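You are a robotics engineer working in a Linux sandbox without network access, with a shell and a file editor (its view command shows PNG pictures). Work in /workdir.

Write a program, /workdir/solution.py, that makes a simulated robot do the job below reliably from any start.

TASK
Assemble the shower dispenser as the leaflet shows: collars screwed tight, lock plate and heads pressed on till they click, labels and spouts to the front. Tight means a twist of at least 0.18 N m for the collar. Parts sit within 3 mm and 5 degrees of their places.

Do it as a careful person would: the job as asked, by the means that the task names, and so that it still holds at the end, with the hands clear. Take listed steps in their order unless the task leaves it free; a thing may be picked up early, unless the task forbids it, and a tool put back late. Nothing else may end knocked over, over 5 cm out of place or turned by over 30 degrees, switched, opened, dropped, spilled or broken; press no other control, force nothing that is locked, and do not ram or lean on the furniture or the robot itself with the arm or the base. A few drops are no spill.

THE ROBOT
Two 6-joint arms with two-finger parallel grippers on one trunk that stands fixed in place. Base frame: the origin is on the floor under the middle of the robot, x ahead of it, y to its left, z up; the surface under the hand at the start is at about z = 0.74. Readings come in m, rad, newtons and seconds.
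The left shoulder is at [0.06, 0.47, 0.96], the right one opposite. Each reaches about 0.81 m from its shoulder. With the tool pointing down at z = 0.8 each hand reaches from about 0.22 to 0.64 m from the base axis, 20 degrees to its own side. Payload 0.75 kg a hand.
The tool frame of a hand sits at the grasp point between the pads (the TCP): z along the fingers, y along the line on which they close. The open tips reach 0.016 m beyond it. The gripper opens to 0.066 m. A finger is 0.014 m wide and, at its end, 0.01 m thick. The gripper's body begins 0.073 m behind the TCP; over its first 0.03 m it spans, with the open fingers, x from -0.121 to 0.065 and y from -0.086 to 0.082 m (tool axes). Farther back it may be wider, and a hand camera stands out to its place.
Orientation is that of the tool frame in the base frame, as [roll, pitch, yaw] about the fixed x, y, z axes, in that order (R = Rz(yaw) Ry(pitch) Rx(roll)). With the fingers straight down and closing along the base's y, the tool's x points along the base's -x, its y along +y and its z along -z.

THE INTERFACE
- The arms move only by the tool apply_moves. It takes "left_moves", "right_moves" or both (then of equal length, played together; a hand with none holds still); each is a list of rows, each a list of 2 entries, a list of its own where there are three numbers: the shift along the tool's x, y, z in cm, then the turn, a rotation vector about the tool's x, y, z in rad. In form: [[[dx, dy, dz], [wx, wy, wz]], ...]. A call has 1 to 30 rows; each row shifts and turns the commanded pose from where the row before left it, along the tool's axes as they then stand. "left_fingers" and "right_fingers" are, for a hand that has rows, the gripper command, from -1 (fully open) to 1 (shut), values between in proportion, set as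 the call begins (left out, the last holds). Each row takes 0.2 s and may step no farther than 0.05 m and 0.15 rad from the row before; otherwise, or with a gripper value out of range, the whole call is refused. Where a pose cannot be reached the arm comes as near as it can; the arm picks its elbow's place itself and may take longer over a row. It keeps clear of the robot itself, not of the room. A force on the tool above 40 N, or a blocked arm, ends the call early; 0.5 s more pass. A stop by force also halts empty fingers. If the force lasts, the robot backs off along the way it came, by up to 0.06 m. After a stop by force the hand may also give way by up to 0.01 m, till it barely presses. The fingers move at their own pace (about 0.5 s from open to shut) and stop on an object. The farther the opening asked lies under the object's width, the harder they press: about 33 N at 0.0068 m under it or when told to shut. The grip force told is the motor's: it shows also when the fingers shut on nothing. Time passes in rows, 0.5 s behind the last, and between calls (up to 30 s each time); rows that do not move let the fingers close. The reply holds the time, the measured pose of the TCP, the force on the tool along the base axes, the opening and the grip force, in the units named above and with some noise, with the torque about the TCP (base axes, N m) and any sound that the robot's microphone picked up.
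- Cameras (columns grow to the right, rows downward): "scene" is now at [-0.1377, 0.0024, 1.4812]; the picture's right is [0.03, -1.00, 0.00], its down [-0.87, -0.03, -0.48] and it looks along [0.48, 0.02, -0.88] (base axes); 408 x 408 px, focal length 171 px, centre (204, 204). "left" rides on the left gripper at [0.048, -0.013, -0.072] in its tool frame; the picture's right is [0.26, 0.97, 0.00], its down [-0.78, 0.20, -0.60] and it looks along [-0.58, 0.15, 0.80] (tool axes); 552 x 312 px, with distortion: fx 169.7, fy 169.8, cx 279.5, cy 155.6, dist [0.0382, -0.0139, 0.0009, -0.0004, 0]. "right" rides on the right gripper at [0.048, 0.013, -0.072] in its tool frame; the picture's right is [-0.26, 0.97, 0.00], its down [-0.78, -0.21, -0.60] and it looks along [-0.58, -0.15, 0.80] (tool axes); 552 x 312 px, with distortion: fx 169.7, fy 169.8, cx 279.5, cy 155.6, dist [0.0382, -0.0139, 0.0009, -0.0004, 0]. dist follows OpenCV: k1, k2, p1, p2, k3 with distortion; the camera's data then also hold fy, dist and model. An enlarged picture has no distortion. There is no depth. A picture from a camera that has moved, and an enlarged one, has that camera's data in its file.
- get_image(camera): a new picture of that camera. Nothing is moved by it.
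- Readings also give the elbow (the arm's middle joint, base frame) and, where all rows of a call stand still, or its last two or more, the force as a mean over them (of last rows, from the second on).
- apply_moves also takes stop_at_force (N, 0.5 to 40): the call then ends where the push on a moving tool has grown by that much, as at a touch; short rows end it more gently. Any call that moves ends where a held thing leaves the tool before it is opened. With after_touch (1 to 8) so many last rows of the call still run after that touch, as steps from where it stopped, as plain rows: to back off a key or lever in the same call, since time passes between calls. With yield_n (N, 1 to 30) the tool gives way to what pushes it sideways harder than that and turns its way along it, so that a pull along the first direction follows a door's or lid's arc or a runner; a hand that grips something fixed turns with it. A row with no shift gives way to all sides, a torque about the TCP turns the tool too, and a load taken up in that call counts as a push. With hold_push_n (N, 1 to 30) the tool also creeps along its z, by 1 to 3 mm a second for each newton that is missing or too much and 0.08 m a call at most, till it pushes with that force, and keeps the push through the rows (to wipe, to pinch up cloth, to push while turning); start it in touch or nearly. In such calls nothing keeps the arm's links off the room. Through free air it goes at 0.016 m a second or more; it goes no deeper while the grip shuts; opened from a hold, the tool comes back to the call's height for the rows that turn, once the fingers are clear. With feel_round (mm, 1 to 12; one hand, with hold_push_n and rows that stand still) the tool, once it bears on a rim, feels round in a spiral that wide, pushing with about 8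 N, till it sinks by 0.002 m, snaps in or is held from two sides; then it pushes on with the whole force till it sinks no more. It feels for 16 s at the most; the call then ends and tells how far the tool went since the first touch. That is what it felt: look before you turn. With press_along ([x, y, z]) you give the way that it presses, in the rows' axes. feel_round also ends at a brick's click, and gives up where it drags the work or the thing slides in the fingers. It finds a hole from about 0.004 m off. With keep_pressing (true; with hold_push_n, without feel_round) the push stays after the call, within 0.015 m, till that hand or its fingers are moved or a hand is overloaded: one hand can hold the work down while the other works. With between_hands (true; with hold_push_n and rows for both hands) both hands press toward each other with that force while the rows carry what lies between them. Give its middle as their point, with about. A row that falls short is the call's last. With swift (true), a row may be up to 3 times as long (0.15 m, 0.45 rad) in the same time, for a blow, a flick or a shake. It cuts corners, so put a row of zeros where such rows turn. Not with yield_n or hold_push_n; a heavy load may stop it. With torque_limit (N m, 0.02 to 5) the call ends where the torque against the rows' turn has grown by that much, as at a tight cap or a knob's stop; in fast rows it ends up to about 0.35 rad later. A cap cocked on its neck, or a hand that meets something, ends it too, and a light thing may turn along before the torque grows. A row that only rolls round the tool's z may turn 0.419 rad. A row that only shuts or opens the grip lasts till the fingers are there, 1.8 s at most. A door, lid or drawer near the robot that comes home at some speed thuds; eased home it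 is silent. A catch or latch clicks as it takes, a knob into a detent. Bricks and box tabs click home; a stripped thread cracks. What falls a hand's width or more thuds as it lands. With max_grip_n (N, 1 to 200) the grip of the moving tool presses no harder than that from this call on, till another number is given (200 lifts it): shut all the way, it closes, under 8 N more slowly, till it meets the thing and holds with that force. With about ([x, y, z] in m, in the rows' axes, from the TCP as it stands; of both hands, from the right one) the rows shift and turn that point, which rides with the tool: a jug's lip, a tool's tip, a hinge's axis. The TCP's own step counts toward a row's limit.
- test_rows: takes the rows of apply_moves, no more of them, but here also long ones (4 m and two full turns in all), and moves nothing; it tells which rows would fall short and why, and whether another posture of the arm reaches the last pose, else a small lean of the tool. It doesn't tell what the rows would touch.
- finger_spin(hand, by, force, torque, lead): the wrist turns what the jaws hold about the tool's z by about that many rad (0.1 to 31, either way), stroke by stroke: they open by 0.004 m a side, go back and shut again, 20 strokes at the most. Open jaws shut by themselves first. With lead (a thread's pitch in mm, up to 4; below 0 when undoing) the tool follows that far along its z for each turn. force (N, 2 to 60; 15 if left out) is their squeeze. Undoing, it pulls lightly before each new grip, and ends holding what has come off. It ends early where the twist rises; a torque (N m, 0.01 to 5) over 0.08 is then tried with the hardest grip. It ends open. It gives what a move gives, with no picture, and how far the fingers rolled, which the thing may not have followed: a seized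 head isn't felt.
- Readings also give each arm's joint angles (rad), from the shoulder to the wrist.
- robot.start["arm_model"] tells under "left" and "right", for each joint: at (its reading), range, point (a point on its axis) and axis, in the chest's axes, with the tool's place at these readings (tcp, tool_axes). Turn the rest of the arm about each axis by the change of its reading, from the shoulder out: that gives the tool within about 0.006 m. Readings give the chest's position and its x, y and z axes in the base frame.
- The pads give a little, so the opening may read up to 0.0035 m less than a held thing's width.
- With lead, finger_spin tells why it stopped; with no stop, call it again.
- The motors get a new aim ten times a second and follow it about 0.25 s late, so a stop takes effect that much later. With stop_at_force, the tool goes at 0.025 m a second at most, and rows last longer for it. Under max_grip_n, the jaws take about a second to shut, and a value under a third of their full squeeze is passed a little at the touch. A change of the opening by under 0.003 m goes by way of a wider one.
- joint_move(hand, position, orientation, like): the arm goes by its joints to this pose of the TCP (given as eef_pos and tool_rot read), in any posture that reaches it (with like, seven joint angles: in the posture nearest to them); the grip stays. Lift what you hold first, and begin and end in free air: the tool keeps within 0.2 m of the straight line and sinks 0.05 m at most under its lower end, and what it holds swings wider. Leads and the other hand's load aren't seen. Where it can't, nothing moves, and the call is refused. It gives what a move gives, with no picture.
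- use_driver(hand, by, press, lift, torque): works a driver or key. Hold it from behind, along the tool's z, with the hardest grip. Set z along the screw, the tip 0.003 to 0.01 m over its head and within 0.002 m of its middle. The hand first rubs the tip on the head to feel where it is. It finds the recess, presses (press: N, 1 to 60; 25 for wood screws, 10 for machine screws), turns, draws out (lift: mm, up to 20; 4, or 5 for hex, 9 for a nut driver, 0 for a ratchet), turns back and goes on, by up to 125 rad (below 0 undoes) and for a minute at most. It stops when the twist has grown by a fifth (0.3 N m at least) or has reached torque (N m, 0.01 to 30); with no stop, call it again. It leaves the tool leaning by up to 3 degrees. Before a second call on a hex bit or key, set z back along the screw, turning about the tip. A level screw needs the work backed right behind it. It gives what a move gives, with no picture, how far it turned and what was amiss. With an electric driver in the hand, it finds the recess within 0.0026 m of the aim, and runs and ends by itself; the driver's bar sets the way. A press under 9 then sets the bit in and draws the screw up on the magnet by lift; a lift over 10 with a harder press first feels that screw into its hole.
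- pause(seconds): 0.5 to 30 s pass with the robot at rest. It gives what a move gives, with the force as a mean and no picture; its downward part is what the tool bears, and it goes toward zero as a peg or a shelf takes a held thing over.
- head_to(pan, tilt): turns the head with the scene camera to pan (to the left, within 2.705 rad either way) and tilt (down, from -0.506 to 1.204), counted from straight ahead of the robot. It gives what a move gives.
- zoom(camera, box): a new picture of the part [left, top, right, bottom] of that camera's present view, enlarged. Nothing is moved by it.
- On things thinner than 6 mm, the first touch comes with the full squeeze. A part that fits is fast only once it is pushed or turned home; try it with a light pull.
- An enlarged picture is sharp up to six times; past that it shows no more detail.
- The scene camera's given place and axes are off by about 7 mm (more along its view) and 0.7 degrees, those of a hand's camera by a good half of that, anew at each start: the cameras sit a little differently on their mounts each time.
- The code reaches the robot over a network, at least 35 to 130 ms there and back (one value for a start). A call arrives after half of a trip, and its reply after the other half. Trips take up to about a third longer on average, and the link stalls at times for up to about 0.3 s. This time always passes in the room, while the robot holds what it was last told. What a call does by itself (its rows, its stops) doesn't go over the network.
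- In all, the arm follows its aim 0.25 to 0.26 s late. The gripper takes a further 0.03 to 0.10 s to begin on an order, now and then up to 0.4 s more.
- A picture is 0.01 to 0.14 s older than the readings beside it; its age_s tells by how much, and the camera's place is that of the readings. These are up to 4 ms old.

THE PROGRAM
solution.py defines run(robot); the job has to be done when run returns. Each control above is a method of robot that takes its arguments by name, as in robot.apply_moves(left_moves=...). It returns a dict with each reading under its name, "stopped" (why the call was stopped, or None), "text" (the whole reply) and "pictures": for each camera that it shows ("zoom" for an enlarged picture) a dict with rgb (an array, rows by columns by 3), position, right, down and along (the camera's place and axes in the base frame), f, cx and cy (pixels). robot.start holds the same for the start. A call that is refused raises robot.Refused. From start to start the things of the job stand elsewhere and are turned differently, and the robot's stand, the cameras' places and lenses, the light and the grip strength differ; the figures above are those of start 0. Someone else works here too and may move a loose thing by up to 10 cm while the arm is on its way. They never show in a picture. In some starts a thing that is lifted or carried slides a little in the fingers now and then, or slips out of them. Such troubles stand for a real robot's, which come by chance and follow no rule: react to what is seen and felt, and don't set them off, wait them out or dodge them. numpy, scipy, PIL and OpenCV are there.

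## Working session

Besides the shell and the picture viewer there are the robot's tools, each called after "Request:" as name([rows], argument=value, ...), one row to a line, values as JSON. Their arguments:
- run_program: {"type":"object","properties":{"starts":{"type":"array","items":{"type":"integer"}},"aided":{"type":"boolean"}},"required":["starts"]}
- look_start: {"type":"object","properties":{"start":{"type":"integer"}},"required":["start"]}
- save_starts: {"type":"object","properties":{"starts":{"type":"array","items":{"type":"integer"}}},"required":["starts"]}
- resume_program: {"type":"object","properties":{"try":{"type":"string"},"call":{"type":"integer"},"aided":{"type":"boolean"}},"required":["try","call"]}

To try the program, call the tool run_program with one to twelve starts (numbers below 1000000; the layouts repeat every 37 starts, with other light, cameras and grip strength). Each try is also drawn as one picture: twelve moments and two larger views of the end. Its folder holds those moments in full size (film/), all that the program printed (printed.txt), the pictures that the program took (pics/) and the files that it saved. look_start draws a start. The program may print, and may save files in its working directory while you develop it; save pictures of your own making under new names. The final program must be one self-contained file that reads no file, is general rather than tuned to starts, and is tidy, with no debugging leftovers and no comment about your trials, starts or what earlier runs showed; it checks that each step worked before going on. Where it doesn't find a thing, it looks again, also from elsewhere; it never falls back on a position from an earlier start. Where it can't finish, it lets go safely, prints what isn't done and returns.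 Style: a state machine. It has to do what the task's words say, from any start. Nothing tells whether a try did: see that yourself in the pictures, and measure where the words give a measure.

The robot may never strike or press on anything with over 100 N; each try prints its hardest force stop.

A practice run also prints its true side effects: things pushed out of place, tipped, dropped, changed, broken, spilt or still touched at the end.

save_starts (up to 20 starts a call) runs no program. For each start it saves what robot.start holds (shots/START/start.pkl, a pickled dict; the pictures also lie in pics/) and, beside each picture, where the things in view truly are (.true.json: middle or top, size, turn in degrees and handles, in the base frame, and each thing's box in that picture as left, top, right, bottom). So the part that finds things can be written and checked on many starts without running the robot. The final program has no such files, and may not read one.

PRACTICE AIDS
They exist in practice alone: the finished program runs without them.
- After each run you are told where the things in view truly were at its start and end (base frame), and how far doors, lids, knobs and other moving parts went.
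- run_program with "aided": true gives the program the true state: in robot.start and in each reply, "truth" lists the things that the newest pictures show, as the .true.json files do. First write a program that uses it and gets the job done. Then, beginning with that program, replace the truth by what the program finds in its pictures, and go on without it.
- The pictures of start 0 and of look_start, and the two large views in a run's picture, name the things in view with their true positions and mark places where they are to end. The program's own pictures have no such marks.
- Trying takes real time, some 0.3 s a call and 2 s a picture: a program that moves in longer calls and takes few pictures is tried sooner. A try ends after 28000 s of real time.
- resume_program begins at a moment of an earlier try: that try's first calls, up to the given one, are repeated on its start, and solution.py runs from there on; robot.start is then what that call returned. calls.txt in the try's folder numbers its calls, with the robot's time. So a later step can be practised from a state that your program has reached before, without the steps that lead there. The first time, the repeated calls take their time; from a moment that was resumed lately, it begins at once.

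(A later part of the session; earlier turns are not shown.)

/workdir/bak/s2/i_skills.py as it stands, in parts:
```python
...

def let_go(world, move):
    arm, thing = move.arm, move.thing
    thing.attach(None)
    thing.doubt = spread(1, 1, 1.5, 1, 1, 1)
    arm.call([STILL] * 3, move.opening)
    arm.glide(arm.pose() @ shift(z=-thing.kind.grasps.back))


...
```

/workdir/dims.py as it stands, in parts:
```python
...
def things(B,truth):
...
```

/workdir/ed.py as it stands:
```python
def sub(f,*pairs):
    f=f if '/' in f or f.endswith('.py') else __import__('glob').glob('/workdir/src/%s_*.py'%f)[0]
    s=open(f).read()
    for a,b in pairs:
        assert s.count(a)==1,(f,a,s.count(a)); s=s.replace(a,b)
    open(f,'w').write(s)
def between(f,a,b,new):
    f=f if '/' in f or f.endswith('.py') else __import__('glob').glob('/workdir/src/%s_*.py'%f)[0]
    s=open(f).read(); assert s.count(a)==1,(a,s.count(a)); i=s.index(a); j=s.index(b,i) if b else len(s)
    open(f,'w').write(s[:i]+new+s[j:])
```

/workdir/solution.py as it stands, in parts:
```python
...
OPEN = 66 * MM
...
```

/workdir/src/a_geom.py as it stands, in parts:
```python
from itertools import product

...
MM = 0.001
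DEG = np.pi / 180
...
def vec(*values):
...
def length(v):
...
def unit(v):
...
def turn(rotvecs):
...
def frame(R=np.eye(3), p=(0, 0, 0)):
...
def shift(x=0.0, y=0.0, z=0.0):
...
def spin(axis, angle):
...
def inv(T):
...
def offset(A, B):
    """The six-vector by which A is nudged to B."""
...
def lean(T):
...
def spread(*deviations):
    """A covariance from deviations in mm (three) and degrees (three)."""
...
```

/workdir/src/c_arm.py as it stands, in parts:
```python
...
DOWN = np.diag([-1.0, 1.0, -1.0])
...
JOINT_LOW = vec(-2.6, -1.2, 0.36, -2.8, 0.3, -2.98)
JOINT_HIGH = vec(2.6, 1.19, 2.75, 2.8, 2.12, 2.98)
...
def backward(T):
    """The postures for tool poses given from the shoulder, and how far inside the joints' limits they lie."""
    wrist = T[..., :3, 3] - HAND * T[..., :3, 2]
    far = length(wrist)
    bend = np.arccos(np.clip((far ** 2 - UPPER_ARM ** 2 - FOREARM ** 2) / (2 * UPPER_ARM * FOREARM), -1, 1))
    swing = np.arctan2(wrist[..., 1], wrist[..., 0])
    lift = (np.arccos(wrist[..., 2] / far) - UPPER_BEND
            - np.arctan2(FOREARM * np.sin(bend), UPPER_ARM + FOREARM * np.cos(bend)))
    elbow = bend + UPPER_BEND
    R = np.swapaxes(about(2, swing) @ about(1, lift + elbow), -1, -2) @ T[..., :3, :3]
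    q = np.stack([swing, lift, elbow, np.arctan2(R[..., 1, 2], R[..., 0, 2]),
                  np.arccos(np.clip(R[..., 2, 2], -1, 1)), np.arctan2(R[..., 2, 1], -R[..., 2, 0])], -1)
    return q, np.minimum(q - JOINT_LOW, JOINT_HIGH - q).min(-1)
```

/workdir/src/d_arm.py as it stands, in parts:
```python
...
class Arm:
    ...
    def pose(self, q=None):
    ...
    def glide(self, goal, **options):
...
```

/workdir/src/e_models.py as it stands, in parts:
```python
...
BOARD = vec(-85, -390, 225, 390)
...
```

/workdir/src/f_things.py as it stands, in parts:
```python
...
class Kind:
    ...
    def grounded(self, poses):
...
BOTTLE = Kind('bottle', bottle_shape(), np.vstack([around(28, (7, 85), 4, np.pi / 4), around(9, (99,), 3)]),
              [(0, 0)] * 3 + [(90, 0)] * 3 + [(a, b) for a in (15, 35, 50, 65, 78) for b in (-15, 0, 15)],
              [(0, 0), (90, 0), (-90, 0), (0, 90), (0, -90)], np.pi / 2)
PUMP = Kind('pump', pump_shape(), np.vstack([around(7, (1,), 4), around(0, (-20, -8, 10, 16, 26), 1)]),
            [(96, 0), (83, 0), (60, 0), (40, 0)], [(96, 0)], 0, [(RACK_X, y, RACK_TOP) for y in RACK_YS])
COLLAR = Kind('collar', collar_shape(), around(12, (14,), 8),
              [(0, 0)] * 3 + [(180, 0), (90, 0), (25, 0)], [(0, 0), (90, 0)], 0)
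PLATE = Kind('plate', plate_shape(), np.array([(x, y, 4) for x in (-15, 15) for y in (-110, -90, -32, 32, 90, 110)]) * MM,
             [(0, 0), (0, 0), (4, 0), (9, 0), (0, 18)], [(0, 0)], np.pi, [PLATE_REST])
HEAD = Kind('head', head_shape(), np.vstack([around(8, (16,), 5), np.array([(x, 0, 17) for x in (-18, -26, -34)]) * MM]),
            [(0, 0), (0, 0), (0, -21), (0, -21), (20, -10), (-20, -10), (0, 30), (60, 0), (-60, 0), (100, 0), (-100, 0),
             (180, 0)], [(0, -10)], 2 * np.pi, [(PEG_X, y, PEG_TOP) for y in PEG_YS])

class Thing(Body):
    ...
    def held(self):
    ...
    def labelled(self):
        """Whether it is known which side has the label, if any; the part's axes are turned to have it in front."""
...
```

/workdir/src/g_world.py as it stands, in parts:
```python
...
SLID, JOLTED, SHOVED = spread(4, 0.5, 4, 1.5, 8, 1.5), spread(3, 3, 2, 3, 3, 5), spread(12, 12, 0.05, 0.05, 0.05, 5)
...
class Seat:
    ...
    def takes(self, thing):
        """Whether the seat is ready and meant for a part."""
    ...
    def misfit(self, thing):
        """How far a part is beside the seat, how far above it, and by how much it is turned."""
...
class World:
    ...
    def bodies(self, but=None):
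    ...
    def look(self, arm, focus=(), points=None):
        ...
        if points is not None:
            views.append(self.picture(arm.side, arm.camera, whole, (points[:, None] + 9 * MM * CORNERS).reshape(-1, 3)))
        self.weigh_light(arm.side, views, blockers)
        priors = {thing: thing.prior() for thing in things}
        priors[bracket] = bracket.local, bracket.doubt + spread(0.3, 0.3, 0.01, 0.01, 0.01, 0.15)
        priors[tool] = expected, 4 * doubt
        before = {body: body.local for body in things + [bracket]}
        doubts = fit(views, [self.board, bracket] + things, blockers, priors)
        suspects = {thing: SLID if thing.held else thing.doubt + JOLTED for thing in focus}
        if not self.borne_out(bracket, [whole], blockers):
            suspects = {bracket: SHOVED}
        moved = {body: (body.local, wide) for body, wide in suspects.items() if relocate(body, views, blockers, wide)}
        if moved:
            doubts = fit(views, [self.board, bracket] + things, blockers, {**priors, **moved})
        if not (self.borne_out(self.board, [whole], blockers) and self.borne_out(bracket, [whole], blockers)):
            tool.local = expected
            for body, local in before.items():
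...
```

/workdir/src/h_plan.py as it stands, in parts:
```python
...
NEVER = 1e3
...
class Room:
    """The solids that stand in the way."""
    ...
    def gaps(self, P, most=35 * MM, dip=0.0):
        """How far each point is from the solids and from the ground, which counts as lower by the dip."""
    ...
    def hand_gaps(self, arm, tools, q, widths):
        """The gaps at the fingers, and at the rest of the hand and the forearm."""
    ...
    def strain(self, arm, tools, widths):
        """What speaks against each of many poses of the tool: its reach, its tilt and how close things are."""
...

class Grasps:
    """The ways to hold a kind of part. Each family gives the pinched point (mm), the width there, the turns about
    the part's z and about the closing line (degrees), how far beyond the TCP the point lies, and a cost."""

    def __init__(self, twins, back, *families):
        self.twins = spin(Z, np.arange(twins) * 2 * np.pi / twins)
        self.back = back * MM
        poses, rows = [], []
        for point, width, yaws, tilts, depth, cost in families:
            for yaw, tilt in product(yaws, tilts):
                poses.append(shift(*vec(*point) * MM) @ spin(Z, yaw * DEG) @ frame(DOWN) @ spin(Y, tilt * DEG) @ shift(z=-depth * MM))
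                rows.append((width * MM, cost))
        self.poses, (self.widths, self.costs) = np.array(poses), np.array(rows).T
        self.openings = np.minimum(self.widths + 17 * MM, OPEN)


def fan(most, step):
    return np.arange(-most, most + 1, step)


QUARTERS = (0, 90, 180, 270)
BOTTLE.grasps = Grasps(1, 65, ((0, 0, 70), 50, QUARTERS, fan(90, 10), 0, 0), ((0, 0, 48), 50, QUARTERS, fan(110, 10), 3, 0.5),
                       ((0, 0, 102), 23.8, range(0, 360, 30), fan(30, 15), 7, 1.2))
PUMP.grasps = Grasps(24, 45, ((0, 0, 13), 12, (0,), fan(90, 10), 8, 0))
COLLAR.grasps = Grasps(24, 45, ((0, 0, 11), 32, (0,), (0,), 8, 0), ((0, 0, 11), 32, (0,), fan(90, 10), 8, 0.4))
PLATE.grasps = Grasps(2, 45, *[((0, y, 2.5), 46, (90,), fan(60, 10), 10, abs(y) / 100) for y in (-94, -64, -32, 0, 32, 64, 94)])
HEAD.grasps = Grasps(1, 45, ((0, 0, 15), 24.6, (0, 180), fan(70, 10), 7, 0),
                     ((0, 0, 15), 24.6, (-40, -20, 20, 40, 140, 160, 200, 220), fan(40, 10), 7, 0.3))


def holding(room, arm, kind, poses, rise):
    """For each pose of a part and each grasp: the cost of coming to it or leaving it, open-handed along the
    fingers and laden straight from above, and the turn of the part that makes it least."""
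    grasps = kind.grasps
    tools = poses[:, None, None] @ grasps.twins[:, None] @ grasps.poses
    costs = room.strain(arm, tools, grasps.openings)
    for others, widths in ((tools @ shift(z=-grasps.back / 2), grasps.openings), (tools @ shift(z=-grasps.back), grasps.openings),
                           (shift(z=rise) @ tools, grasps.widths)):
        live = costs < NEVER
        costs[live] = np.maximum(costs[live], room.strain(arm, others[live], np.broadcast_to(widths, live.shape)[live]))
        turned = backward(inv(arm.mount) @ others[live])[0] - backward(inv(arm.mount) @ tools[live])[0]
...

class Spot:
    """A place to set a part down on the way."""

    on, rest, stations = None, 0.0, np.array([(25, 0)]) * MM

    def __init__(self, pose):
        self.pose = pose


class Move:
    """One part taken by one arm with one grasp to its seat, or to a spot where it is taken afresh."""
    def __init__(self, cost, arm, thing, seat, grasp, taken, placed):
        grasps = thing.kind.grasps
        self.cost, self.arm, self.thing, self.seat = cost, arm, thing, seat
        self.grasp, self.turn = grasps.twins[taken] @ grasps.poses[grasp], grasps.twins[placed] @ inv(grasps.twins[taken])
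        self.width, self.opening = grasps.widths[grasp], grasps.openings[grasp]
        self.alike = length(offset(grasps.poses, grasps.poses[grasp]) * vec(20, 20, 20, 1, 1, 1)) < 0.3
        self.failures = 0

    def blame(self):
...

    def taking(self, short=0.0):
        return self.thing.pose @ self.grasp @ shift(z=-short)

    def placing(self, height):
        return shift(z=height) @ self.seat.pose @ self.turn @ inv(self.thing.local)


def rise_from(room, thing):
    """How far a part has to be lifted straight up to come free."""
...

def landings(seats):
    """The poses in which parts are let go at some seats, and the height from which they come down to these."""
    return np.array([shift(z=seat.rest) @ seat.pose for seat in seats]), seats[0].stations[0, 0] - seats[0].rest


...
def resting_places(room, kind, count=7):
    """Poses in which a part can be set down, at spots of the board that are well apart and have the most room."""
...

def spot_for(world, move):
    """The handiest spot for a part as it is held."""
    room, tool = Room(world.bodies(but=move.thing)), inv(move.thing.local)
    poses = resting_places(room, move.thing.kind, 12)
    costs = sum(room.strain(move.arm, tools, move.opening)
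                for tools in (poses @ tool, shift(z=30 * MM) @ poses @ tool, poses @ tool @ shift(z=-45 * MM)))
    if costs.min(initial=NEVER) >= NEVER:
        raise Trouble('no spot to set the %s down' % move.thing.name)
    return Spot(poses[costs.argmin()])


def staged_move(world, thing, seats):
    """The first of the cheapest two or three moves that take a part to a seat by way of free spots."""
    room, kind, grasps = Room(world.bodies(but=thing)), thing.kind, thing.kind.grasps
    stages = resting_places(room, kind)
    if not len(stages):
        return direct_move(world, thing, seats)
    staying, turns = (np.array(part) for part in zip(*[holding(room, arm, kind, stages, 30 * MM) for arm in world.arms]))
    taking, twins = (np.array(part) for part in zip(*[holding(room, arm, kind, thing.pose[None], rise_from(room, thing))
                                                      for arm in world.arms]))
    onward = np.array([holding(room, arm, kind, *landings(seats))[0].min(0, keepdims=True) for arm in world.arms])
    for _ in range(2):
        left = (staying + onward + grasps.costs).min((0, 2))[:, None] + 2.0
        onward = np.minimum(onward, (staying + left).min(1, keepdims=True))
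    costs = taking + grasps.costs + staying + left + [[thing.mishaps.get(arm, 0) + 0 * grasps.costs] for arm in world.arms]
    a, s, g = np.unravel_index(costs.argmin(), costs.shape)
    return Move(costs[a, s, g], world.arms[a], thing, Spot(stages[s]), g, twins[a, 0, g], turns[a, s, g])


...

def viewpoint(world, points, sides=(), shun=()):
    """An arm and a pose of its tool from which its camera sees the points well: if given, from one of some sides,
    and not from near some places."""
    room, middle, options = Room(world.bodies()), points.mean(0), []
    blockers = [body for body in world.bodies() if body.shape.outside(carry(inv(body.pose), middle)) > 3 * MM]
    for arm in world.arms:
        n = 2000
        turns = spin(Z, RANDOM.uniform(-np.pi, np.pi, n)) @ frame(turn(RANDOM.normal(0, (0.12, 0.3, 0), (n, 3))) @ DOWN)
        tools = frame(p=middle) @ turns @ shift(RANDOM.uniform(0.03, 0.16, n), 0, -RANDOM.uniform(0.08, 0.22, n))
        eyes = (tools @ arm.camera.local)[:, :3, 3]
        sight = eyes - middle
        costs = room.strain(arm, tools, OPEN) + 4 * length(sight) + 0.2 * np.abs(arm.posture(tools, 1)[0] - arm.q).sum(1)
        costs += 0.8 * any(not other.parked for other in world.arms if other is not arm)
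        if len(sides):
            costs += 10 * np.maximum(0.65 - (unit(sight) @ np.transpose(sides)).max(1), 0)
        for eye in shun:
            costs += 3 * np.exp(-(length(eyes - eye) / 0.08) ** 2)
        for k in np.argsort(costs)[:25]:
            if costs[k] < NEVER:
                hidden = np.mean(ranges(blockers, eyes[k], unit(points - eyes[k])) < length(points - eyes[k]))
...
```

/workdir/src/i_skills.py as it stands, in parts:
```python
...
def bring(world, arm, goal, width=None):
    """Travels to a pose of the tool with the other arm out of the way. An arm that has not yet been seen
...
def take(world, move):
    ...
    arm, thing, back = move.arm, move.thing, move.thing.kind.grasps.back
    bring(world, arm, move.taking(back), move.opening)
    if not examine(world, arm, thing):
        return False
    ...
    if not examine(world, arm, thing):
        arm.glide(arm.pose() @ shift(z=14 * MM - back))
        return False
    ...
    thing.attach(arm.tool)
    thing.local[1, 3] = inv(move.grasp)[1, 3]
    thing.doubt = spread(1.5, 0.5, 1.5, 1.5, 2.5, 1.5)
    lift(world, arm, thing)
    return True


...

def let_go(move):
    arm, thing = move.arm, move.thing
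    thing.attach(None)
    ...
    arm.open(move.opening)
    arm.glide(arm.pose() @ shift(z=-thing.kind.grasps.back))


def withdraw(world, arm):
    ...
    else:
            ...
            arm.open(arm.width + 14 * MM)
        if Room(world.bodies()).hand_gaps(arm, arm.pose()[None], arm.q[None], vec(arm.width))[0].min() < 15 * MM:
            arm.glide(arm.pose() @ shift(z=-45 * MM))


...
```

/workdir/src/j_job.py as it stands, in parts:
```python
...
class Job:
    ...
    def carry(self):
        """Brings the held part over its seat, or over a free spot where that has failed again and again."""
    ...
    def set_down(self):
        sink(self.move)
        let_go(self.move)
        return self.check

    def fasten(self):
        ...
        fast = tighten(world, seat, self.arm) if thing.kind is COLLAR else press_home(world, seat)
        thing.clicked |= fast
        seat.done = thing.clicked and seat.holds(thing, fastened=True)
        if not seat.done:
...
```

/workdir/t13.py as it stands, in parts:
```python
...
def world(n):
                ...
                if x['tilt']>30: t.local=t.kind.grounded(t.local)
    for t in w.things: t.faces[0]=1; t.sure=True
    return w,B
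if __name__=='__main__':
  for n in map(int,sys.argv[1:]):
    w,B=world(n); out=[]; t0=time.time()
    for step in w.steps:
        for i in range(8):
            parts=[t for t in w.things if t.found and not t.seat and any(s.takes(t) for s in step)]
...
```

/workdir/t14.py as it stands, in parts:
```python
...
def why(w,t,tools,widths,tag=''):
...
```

```bash
cd /workdir; cat > /tmp/e1.py <<'E'
from ed import *
sub('c', ("return q, np.minimum(q - JOINT_LOW, JOINT_HIGH - q).min(-1)", "return q, (np.minimum(q - JOINT_LOW, JOINT_HIGH - q) * vec(1, 3, 1, 1, 1, 1)).min(-1)"))
between('h', 'class Grasps:', 'class Spot:', '''class Grasps:
    """The ways to hold a kind of part, and how far behind them the hand starts (mm). A part that looks the same
    after a turn has twins of each."""

    def __init__(self, twins, back):
        self.twins, self.back = spin(Z, np.arange(twins) * 2 * np.pi / twins), back * MM
        self.taken, self.held = np.zeros((2, 0, 4, 4))
        self.widths, self.openings, self.costs = np.zeros((3, 0))

    def add(self, width, yaws, point, tilts, depth, cost, skews=((0, 0),), rights=False):
        """Pinches of a width (mm) for each turn about the part's z, at a point in the turned axes, for each tilt about
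        the closing line; the point lies at a depth beyond the TCP. A skew turns the closing line about x and z, and
        the part either stays so or rights itself between the pads."""
        for yaw, tilt, (about_x, about_z) in product(yaws, tilts, skews):
            pinch, skew = spin(Z, yaw * DEG) @ shift(*vec(*point) * MM), vec(about_x, 0, about_z) * DEG
            tool = frame(DOWN) @ spin(Y, tilt * DEG) @ shift(z=-depth * MM)
            taken = pinch @ frame(turn(skew)) @ tool
            self.taken, self.held = np.vstack([self.taken, [taken]]), np.vstack([self.held, [pinch @ tool if rights else taken]])
            self.widths, self.costs = np.r_[self.widths, width * MM], np.r_[self.costs, cost + 5 * length(skew)]
        self.openings = np.minimum(self.widths + 17 * MM, OPEN)


def fan(most, step):
    return np.arange(-most, most + 1, step)


def list_grasps():
    quarters = (0, 90, 180, 270)
    grasps = BOTTLE.grasps = Grasps(1, 60)
    grasps.add(50, quarters, (0, 0, 70), fan(90, 10), 0, 0)
    grasps.add(50, quarters, (0, 0, 48), fan(110, 10), 3, 0.5)
    grasps.add(23.8, range(0, 360, 45), (0, 0, 102), fan(60, 20), 7, 1.4)
    for side, level in product((-1, 1), (16, 36, 58, 78)):
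        grasps.add(50, quarters, (14 * side, 0, level), side * np.arange(84, 133, 6), 8, 1.5, list(product(fan(12, 12), repeat=2)), True)
    grasps = PUMP.grasps = Grasps(24, 45)
    grasps.add(12, (0,), (0, 0, 13), fan(90, 10), 8, 0)
    grasps = COLLAR.grasps = Grasps(24, 45)
    grasps.add(32, (0,), (0, 0, 11), (0,), 8, 0)
    grasps.add(32, (0,), (0, 0, 11), fan(90, 10), 8, 0.4)
    grasps = PLATE.grasps = Grasps(2, 45)
    for place in (-96, -64, -32, 0, 32, 64, 96):
        grasps.add(46, (90,), (place, 0, 2.5), fan(50, 10), 10, abs(place) / 80)
    for place in (-104, 104):
        grasps.add(46, (90,), (place, 0, 2.5), fan(50, 10), 7, 1.5, ((-10, 0), (10, 0)))
    grasps = HEAD.grasps = Grasps(1, 45)
    grasps.add(24, (0, 180), (0, 0, 15), fan(70, 10), 7, 0)
    grasps.add(24, (-40, -20, 20, 40, 140, 160, 200, 220), (0, 0, 15), fan(40, 10), 7, 0.3)
    for side in (-1, 1):
        grasps.add(52, (90 * side,), (0, 14 * side, 16), fan(90, 10), 8, 1.5)


list_grasps()


def holding(room, arm, kind, poses, rise, ways):
    """For each pose of a part and each of some ways (grasp, width, opening) to hold it: the cost of coming to it or
    leaving it, open-handed along the fingers and laden straight from above, and the twin that makes it least."""
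    (grasps, widths, openings), back = ways, kind.grasps.back
    tools = poses[:, None, None] @ kind.grasps.twins[:, None] @ grasps
    costs = room.strain(arm, tools, openings)
    for before, after, width in ((np.eye(4), shift(z=-back / 2), openings), (np.eye(4), shift(z=-back), openings),
                                 (shift(z=rise), np.eye(4), widths)):
        live = costs < NEVER
        others = before @ tools[live] @ after
        turned = backward(inv(arm.mount) @ others)[0] - backward(inv(arm.mount) @ tools[live])[0]
        costs[live] = (np.maximum(costs[live], room.strain(arm, others, np.broadcast_to(width, live.shape)[live]))
                       + NEVER * (np.abs(turned).max(-1, initial=0) > 1.0))
    return costs.min(1), costs.argmin(1)


''')
between('h', '''        self.grasp, self.turn =''', '''        self.failures''', '''        self.grasp, self.turn = grasps.twins[taken] @ grasps.taken[grasp], grasps.twins[placed] @ inv(grasps.twins[taken])
        self.righting = inv(grasps.held[grasp]) @ grasps.taken[grasp]
        self.width, self.opening = grasps.widths[grasp], grasps.openings[grasp]
        self.alike = length(offset(grasps.taken, grasps.taken[grasp]) * vec(20, 20, 20, 1, 1, 1)) < 0.4
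''')
between('h', 'def landings', 'def spot_for', '''def resting_places(world, room, kind, count):
    """Poses in which a part can be set down, at roomy spots of the board: by turns near to both arms and to one."""
    spots = np.array([(x, y, 0) for x in range(-60, 171, 10) for y in range(-340, 341, 10)]) * MM
    space = room.gaps(spots[:, None] + np.outer((5, 30, 60, 90), Z) * MM, 60 * MM + kind.radius / 2, 1.0).min(1)
    reaches = np.sort([length((spots - arm.mount[:3, 3])[:, :2]) for arm in world.arms], 0)
    space[(space < 30 * MM) | (spots[:, 0] < BOARD[0] * MM + min(kind.radius, 50 * MM) - 5 * MM)] = -1
    chosen = []
    for k in range(count):
        chosen.append(spots[(space - 0.4 * np.maximum(reaches[k % 2] - 0.48, 0)).argmax()])
        space[length(spots - chosen[-1]) < 50 * MM] = -1
    poses = frame(p=np.array(chosen))[:, None, None] @ spin(Z, np.arange(0, 360, 20) * DEG)[:, None] @ kind.stands
    poses = kind.grounded((poses @ shift(*-kind.middle)).reshape(-1, 4, 4))
    return poses[room.gaps(carry(poses, kind.skin), dip=1.0).min(1) > 12 * MM]


''')
between('h', 'def staged_move', 'def viewpoint', '''class Options:
    """The moves that are open for one part: what it costs each arm to take it with each of the promising grasps."""

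    def __init__(self, world, thing):
        self.world, self.thing, self.kind, self.room = world, thing, thing.kind, Room(world.bodies(but=thing))
        grasps = self.kind.grasps
        taking, twins = self.costs(thing.pose[None], rise_from(self.room, thing), (grasps.taken, grasps.widths, grasps.openings))
        taking += grasps.costs + [[thing.mishaps.get(arm, 0) + 0 * grasps.costs] for arm in world.arms]
        self.which = np.union1d(np.flatnonzero(grasps.costs < 1.45), np.argsort(taking.min((0, 1)))[:40])
        self.taking, self.twins = taking[..., self.which], twins[..., self.which]
        self.ways = grasps.held[self.which], grasps.widths[self.which], grasps.openings[self.which]

    def costs(self, poses, rise, ways):
        """Costs and twins by arm, pose and grasp."""
        return map(np.array, zip(*[holding(self.room, arm, self.kind, poses, rise, ways) for arm in self.world.arms]))

    def landing(self, seat):
        return self.costs((shift(z=seat.rest) @ seat.pose)[None], seat.stations[0, 0] - seat.rest, self.ways)

    def cheapest(self, costs, turns, seat_at):
        a, s, g = np.unravel_index(costs.argmin(), costs.shape)
        return Move(costs[a, s, g], self.world.arms[a], self.thing, seat_at(s), self.which[g], self.twins[a, 0, g], turns[a, s, g])

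    def direct(self, seat):
        placing, turns = self.landing(seat)
        return self.cheapest(self.taking + placing + NEVER * (not self.thing.labelled()), turns, lambda _: seat)

    def staged(self, seat):
        """The first of the cheapest two or three moves that take the part to a seat by way of free spots."""
        stages = resting_places(self.world, self.room, self.kind, 6)
        if not len(stages) or self.taking.min() >= NEVER:
            return self.direct(seat)
        staying, turns = self.costs(stages, 30 * MM, self.ways)
        onward = next(self.landing(seat))
        for _ in range(2):
            left = (staying + onward + self.kind.grasps.costs[self.which]).min((0, 2))[:, None] + 2.5
            onward = np.minimum(onward, (staying + left).min(1, keepdims=True))
        return self.cheapest(self.taking + staying + left, turns, lambda s: Spot(stages[s]))


def best_move(world, things, seats):
    """Shares the parts out to the seats so that all the moves are easy, and gives the easiest of them, or None."""
    options = {thing: Options(world, thing) for thing in things}
    moves = {(thing, seat): options[thing].direct(seat) for thing in things for seat in seats if seat.takes(thing)}
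    shares = [list(zip(things, order)) for order in permutations(seats, len(things))]
    share = min((share for share in shares if all(pair in moves for pair in share)),
                key=lambda share: sum(min(moves[pair].cost, 7) for pair in share))
    choices = [moves[pair] for pair in share]
    for thing, seat in share:
        if min(move.cost for move in choices) > 5.5:
            choices.append(options[thing].staged(seat))
    move = min(choices, key=lambda move: move.cost)
    return move if move.cost < NEVER else None


''')
sub('h', ("resting_places(room, move.thing.kind, 12)", "resting_places(world, room, move.thing.kind, 12)"))
sub('a', ("from itertools import product", "from itertools import permutations, product"))
sub('i', ('''    thing.local[1, 3] = inv(move.grasp)[1, 3]
    thing.doubt = spread(1.5, 0.5, 1.5, 1.5, 2.5, 1.5)
''', '''    thing.local = move.righting @ thing.local
    thing.local = shift(y=-(thing.local @ move.grasp @ inv(move.righting))[1, 3]) @ thing.local
    skew = lean(move.righting) / DEG
    thing.doubt = spread(1.5 + skew / 4, 0.7 + skew / 4, 1.5 + skew / 4, 1.5 + skew / 4, 2.5 + skew / 4, 1.5 + skew / 4)
'''))
sub('g', ("suspects = {thing: SLID if thing.held else thing.doubt + JOLTED for thing in focus}", "suspects = {thing: thing.doubt + (SLID if thing.held else JOLTED) for thing in focus}"))
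sub('f', ("(180, 0)], [(0, -10)], 2 * np.pi", "(180, 0)], [(0, 0), (90, 0), (-90, 0)], 2 * np.pi"))
sub('t13.py', ('''    for t in w.things: t.faces[0]=1; t.sure=True
''', '''    for t in w.things: t.faces[0]=1; t.sure=True
    fix={0:(0,(291,194,15),(.99,.12,0)),6:(2,(273,168,27),(.965,.03,.26)),21:(0,(271,167,34),(.88,.18,.44)),29:(2,(311,251,15),(.9,.4,0))}
    if n in fix:
        k,c,z=fix[n]; z=unit(vec(*z)); y=unit(np.cross(z,Z)); w.things[k].local=frame(np.c_[np.cross(y,z),y,z],vec(*c)*MM)@shift(*-BOTTLE.middle)
'''), ("''.join" if False else "for i in range(8):", "for i in range(9):"))
E
python /tmp/e1.py; (python t13.py 0 2 3 6 8 11 14 20 > /tmp/a.txt 2>&1 &  python t13.py 21 29 17 18 28 22 4 5 > /tmp/b.txt 2>&1; wait); sleep 20; cat /tmp/a.txt /tmp/b.txt | sed 's/ pu[^ ]*//g; s/ ([lr] 0 5..)//g'
```

```text
0 [ 0.29 -0.01] blL0.1 orL2.9 grL8.4* grL3.9* grL0.0 coR0.5 coR0.5 coR0.5 plR0.1 heR0.0 heR0.3 heR1.0 50s
2 [0.34 0.09] blL0.0 grL0.0 orL7.7* orL2.9 coR0.5 coR0.7 coR1.9 plL0.4 heR0.2 heR1.2 heR3.5* heL0.9 34s
3 [ 0.4  -0.06] blL1.3 orL3.6 NONE(green bottle [303.68 307.74  15.38]) coR0.1 coR0.2 coR0.5 plR0.7 heR0.0 heR0.0 17s
6 [0.4  0.09] blR0.9 grL1.4 orL9.8* orL3.9* orL0.0 coR0.6 coR1.1 coR1.7 plL1.4 heR0.6 heR2.0 heR4.1* heL1.1 46s
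8 [0.4  0.09] orL0.0 grL1.4 blL7.8* blL2.9 coR0.6 coR1.1 coR1.7 plL1.4 heR0.8 heR2.1 heR4.5* heL1.7 32s
11 [0.4  0.14] grL0.0 blL1.4 orL6.9* orL2.9 coR1.0 coL1.6 coL1.8 plL0.6 heR1.8 26s
14 [0.45 0.09] orL0.1 grL0.2 blL1.0 coR0.7 (l -6 2.9) coR1.4 coR4.3* coL1.4 NONE(plate [165. -30.  16.]) heR0.8 heR2.6 heR4.2* heL1.1 34s
20 [0.4  0.09] orL0.0 grL0.1 blL0.1 coR0.6 coR1.1 coR1.8 plL1.3 heR0.6 heR2.0 heR4.1* heL1.1 21s
21 [ 0.4  -0.06] blL0.9 orL2.8 NONE(green bottle [271. 167.  34.]) coR0.1 coR0.2 coR0.5 plR0.7 heR0.0 heR0.0 heR0.4 16s
  skip orange bottle 90
29 [ 0.34 -0.06] grL0.0 blR0.0 orL12.1* orL5.9* orR0.4 coR0.4 coR0.5 coR0.5 plR0.1 heR0.0 heR0.0 heR0.1 53s
17 [0.29 0.14] blL0.0 orL1.4 grL8.5* grL3.6 coL0.3 coR0.5 coR1.1 plL0.0 heR0.8 heL1.9 24s
18 [0.24 0.04] blL0.1 grL1.4 orL8.3* orR3.7 coR0.5 coR0.6 coR1.0 plL0.1 heR0.0 heR0.3 heR0.5 36s
28 [0.34 0.04] blL0.1 orL0.7 grL2.8 coR0.1 coR0.5 coR1.0 plL0.7 heR0.0 heR0.4 heR3.3 21s
22 [0.4  0.14] grL0.0 blL0.0 orL0.1 coR1.0 coL1.6 coL1.7 plL0.5 heR1.8 heR3.5 heR3.0* heL0.4 24s
4 [0.29 0.09] grL0.2 orL0.7 blL1.4 coR0.1 coR0.7 coR1.2 plL0.0 heR0.1 heR1.2 heR4.2* heL1.0 23s
5 [0.4  0.04] grL0.0 blL0.3 orL0.4 coR0.1 coR0.7 coR1.1 plR2.4 heR0.1 heR0.7 heR5.4 18s
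```

```bash
cd /workdir; cat > t17.py <<'E'
from t14 import *
for n,k in ((3,0),(21,0),(14,3)):
    w,B=world(n); t=w.things[k]
    for o in w.things[:3]:
        if o is not t: o.found=False
    if k==3:
        for o in w.things[4:7]: o.found=False
    g=t.kind.grasps; T=(t.pose@g.twins[:,None]@g.taken).reshape(-1,4,4); W=np.tile(g.openings,len(g.twins)); print(n)
    for tag,X_ in (('at',T),('back',T@shift(z=-g.back)),('up',shift(z=.03)@T)): why(w,t,X_,W,tag)
    room=Room(w.bodies(but=t)); arm=w.arms[0]; c=room.strain(arm,T,W)
    for j in np.flatnonzero(c<NEVER)[:8]: print('   ',j,c[j],[room.strain(arm,x[None],W[j])[0] for x in (T[j]@shift(z=-g.back/2),T[j]@shift(z=-g.back),shift(z=.03)@T[j])],T[j][:3,2],T[j][:3,0])
E
python t17.py | grep -v right
```

```text
3
   at left reach 208 clear 301 both 9 | best clear play 0.37 [-0.39  1.04  0.9   0.33  0.67 -0.93] | best reach f 29 b 16
   back left reach 404 clear 490 both 78 | best clear play 0.62 [-0.44  0.87  0.98  0.18  0.94  2.1 ] | best reach f 35 b 34
   up left reach 314 clear 437 both 24 | best clear play 0.44 [-0.42  1.01  0.8   0.17  0.98  2.12] | best reach f 35 b 21
    929 2.1273055286045253 [np.float64(1500.3580577784562), np.float64(1500.3580577784562), np.float64(1.581398380083468)] [ 0.54  0.09 -0.84] [-0.71 -0.5  -0.5 ]
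    932 1.5528925168929946 [np.float64(1500.5712943673702), np.float64(1500.5815351032518), np.float64(1.8259722434088612)] [ 0.56 -0.02 -0.83] [-0.78 -0.34 -0.52]
    942 2.300140950637876 [np.float64(1500.449050381776), np.float64(1500.449050381776), np.float64(1500.6177040462708)] [ 0.57  0.17 -0.8 ] [-0.77 -0.22 -0.6 ]
    1256 1.3495311083859411 [np.float64(1500.47684439769), np.float64(1.9797653849826926), np.float64(0.9154040069600017)] [ 0.56 -0.02 -0.83] [-0.78 -0.34 -0.52]
    1262 2.734530594169647 [np.float64(1500.4998198894582), np.float64(1500.503218260115), np.float64(1.4052452046194441)] [ 0.61  0.14 -0.78] [-0.65 -0.49 -0.59]
    1265 1.905006237426003 [np.float64(1500.9714584819146), np.float64(1501.0114115374508), np.float64(1.4894206486951946)] [ 0.64  0.02 -0.77] [-0.72 -0.34 -0.61]
    1275 2.9689877026493985 [np.float64(2.07467598417938), np.float64(1500.620611120074), np.float64(1.7381744144662392)] [ 0.65  0.2  -0.73] [-0.7  -0.2  -0.68]
    2387 2.1273055286045173 [np.float64(1500.3580577784562), np.float64(1500.3580577784562), np.float64(1500.4464752064441)] [ 0.54  0.09 -0.84] [0.71 0.5  0.5 ]
21
   at left reach 168 clear 35 both 0 | best clear play -0.36 [-0.59  1.31  0.2   0.24  1.37 -1.01] | best reach f 0 b 1
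   back left reach 456 clear 260 both 67 | best clear play 0.54 [-0.74  0.97  0.9   0.75  0.86 -1.1 ] | best reach f 24 b 24
   up left reach 266 clear 159 both 3 | best clear play 0.38 [-0.62  1.05  0.74  0.39  0.75  2.36] | best reach f 25 b 15
14
   at left reach 16 clear 133 both 0 | best clear play -0.03 [-0.54  1.2   0.51  0.09  1.28 -2.13] | best reach f 1 b 2
   back left reach 30 clear 201 both 8 | best clear play 0.65 [-0.41  0.9   1.02 -0.31  0.95 -1.8 ] | best reach f 31 b 35
   up left reach 20 clear 197 both 2 | best clear play 0.40 [-0.48  1.03  0.76 -0.08  1.12 -2.01] | best reach f 21 b 20
```

```bash
cd /workdir; cat > /tmp/e1.py <<'E'
from ed import *
between('h', 'def holding(', 'class Spot:', '''def ways_out(room, arm, tools, openings, back):
    """For poses of the tool, the best of three shifts that take the open fingers off a part, along the fingers or
    more upward, and its cost."""
    y, z = tools[:, :3, 1], tools[:, :3, 2]
    costs, shifts = np.full(len(tools), NEVER), -back * z
    for share in (0, 0.5, 1):
        k = np.flatnonzero(costs > 3)
        way = back * unit(share * unit(Z - y[k] * y[k, 2:]) - (1 - share) * z[k])
        cost = share + np.max([room.strain(arm, frame(p=part * way) @ tools[k], openings[k]) for part in (0.3, 0.6, 1)], 0)
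        turned = backward(inv(arm.mount) @ frame(p=way) @ tools[k])[0] - backward(inv(arm.mount) @ tools[k])[0]
        better = (cost < costs[k]) & (np.abs(turned).max(-1, initial=0) < 1.0)
        costs[k[better]], shifts[k[better]] = cost[better], way[better]
    return costs, shifts


def holding(room, arm, kind, poses, rises, ways):
    """For each pose of a part and each of some ways (grasp, width, opening) to hold it: the cost of coming to it or
    leaving it, open-handed and, laden, through some heights above it; and the twin that makes it least."""
    tools = poses[:, None, None] @ kind.grasps.twins[:, None] @ ways[0]
    widths, openings = (np.broadcast_to(way, tools.shape[:-2]) for way in ways[1:])
    costs = room.strain(arm, tools, openings)
    for rise in rises:
        live = costs < NEVER
        costs[live] = np.maximum(costs[live], room.strain(arm, shift(z=rise) @ tools[live], widths[live]))
    live = costs < NEVER
    costs[live] = np.maximum(costs[live], ways_out(room, arm, tools[live], openings[live], kind.grasps.back)[0])
    return costs.min(1), costs.argmin(1)


''')
sub('h', ("self.costs(thing.pose[None], rise_from(self.room, thing), (", "self.costs(thing.pose[None], [rise_from(self.room, thing)], ("),
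("def costs(self, poses, rise, ways):", "def costs(self, poses, rises, ways):"), ("poses, rise, ways) for arm", "poses, rises, ways) for arm"),
("[None], seat.stations[0, 0] - seat.rest, self.ways)", "[None], [3 * MM, seat.stations[0, 0] - seat.rest], self.ways)"),
("self.costs(stages, 30 * MM, self.ways)", "self.costs(shift(z=Spot.rest) @ stages, [30 * MM], self.ways)"),
("on, rest, stations = None, 0.0,", "on, rest, stations = None, 3 * MM,"),
('''    for place in (-104, 104):
        grasps.add(46, (90,), (place, 0, 2.5), fan(50, 10), 7, 1.5, ((-10, 0), (10, 0)))
''', '''        grasps.add(46, (90,), (place, 0, 2.5), fan(50, 5), 9, 1.5 + abs(place) / 80, ((-9, 0), (9, 0)))
'''),
('''    def taking(self, short=0.0):
        return self.thing.pose @ self.grasp @ shift(z=-short)
''', '''    def taking(self, short=0.0):
        """The tool's pose at the grip, or short of it by so much."""
        return frame(p=short * self.outward) @ self.thing.pose @ self.grasp

    def find_way_out(self, world, tool):
        room, back = Room(world.bodies(but=self.thing)), self.thing.kind.grasps.back
        self.outward = ways_out(room, self.arm, tool[None], vec(self.opening), back)[1][0] / back
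'''),
("        self.failures = 0\n", "        self.failures, self.outward = 0, Z\n"),
('''    costs = sum(room.strain(move.arm, tools, move.opening)
                for tools in (poses @ tool, shift(z=30 * MM) @ poses @ tool, poses @ tool @ shift(z=-45 * MM)))
''', '''    costs = sum(room.strain(move.arm, shift(z=height) @ poses @ tool, move.opening) for height in (Spot.rest, 25 * MM, 50 * MM))
'''))
sub('i', ('''    bring(world, arm, move.taking(back), move.opening)
''', '''    move.find_way_out(world, move.taking())
    bring(world, arm, move.taking(back), move.opening)
'''), ("arm.glide(arm.pose() @ shift(z=14 * MM - back))", "arm.glide(frame(p=(back - 14 * MM) * move.outward) @ arm.pose())"),
("def let_go(move):", "def let_go(world, move):"),
("    arm.glide(arm.pose() @ shift(z=-thing.kind.grasps.back))", "    move.find_way_out(world, arm.pose())\n    arm.glide(frame(p=thing.kind.grasps.back * move.outward) @ arm.pose())"),
('''        if Room(world.bodies()).hand_gaps(arm, arm.pose()[None], arm.q[None], vec(arm.width))[0].min() < 15 * MM:
            arm.glide(arm.pose() @ shift(z=-45 * MM))''', '''        room, tool = Room(world.bodies()), arm.pose()
        if room.hand_gaps(arm, tool[None], arm.q[None], vec(arm.width))[0].min() < 15 * MM:
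            arm.glide(frame(p=45 * MM * unit(Z - tool[:3, 1] * tool[2, 1])) @ tool)'''))
sub('j', ("        let_go(move)\n        return self.check", "        let_go(self.world, move)\n        return self.check"), ("let_go(self.move)", "let_go(self.world, self.move)"), ("                let_go(move)", "                let_go(world, move)"),
("        thing.clicked |= fast\n", "        thing.clicked |= fast or (thing.kind is not COLLAR and seat.misfit(thing)[1] < 0.9 * MM)\n"))
E
python /tmp/e1.py; (python t13.py 3 14  > /tmp/a.txt 2>&1 &  python t13.py 21 29 1 > /tmp/b.txt 2>&1; wait); sleep 10; cat /tmp/a.txt /tmp/b.txt | sed 's/ ([lr] 0 5..)//g'
```

```text
3 [ 0.4  -0.06] blL1.3 orL3.6 grL10.5* grL2.8 puL1.3 puL1.9 puL3.1 coR0.3 coR0.4 coR0.7 plR1.3 heR0.0 heR0.0 41s
14 [0.45 0.09] orL0.1 grL0.2 blL1.0 puL1.2 puL1.2 puL1.5 coR1.0 (l -6 2.9) coR1.5 coR4.3 plL6.2 heR0.8 heR2.6 heR4.1* heL1.1 47s
21 [ 0.4  -0.06] blL1.0 orL2.8 NONE(green bottle [271. 167.  34.]) puL1.2 puL1.9 puL3.2 coR0.3 coR0.4 coR0.7 plR1.3 heR0.0 heR0.0 heR0.4 32s
  skip orange bottle 90
29 [ 0.34 -0.06] grL0.0 blR0.0 orL11.6* orL5.5* orR0.4 puL0.9 puL1.7 puL2.4 coR0.6 coR0.7 coR0.8 plR0.8 heR0.0 heR0.0 heR0.1 75s
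1 [ 0.34 -0.06] grL0.0 blL1.7 orL4.0 puL0.9 puL1.7 puL2.4 coR0.7 coR0.7 coR0.7 plR0.8 heR0.0 heR0.0 heR0.1 34s
```

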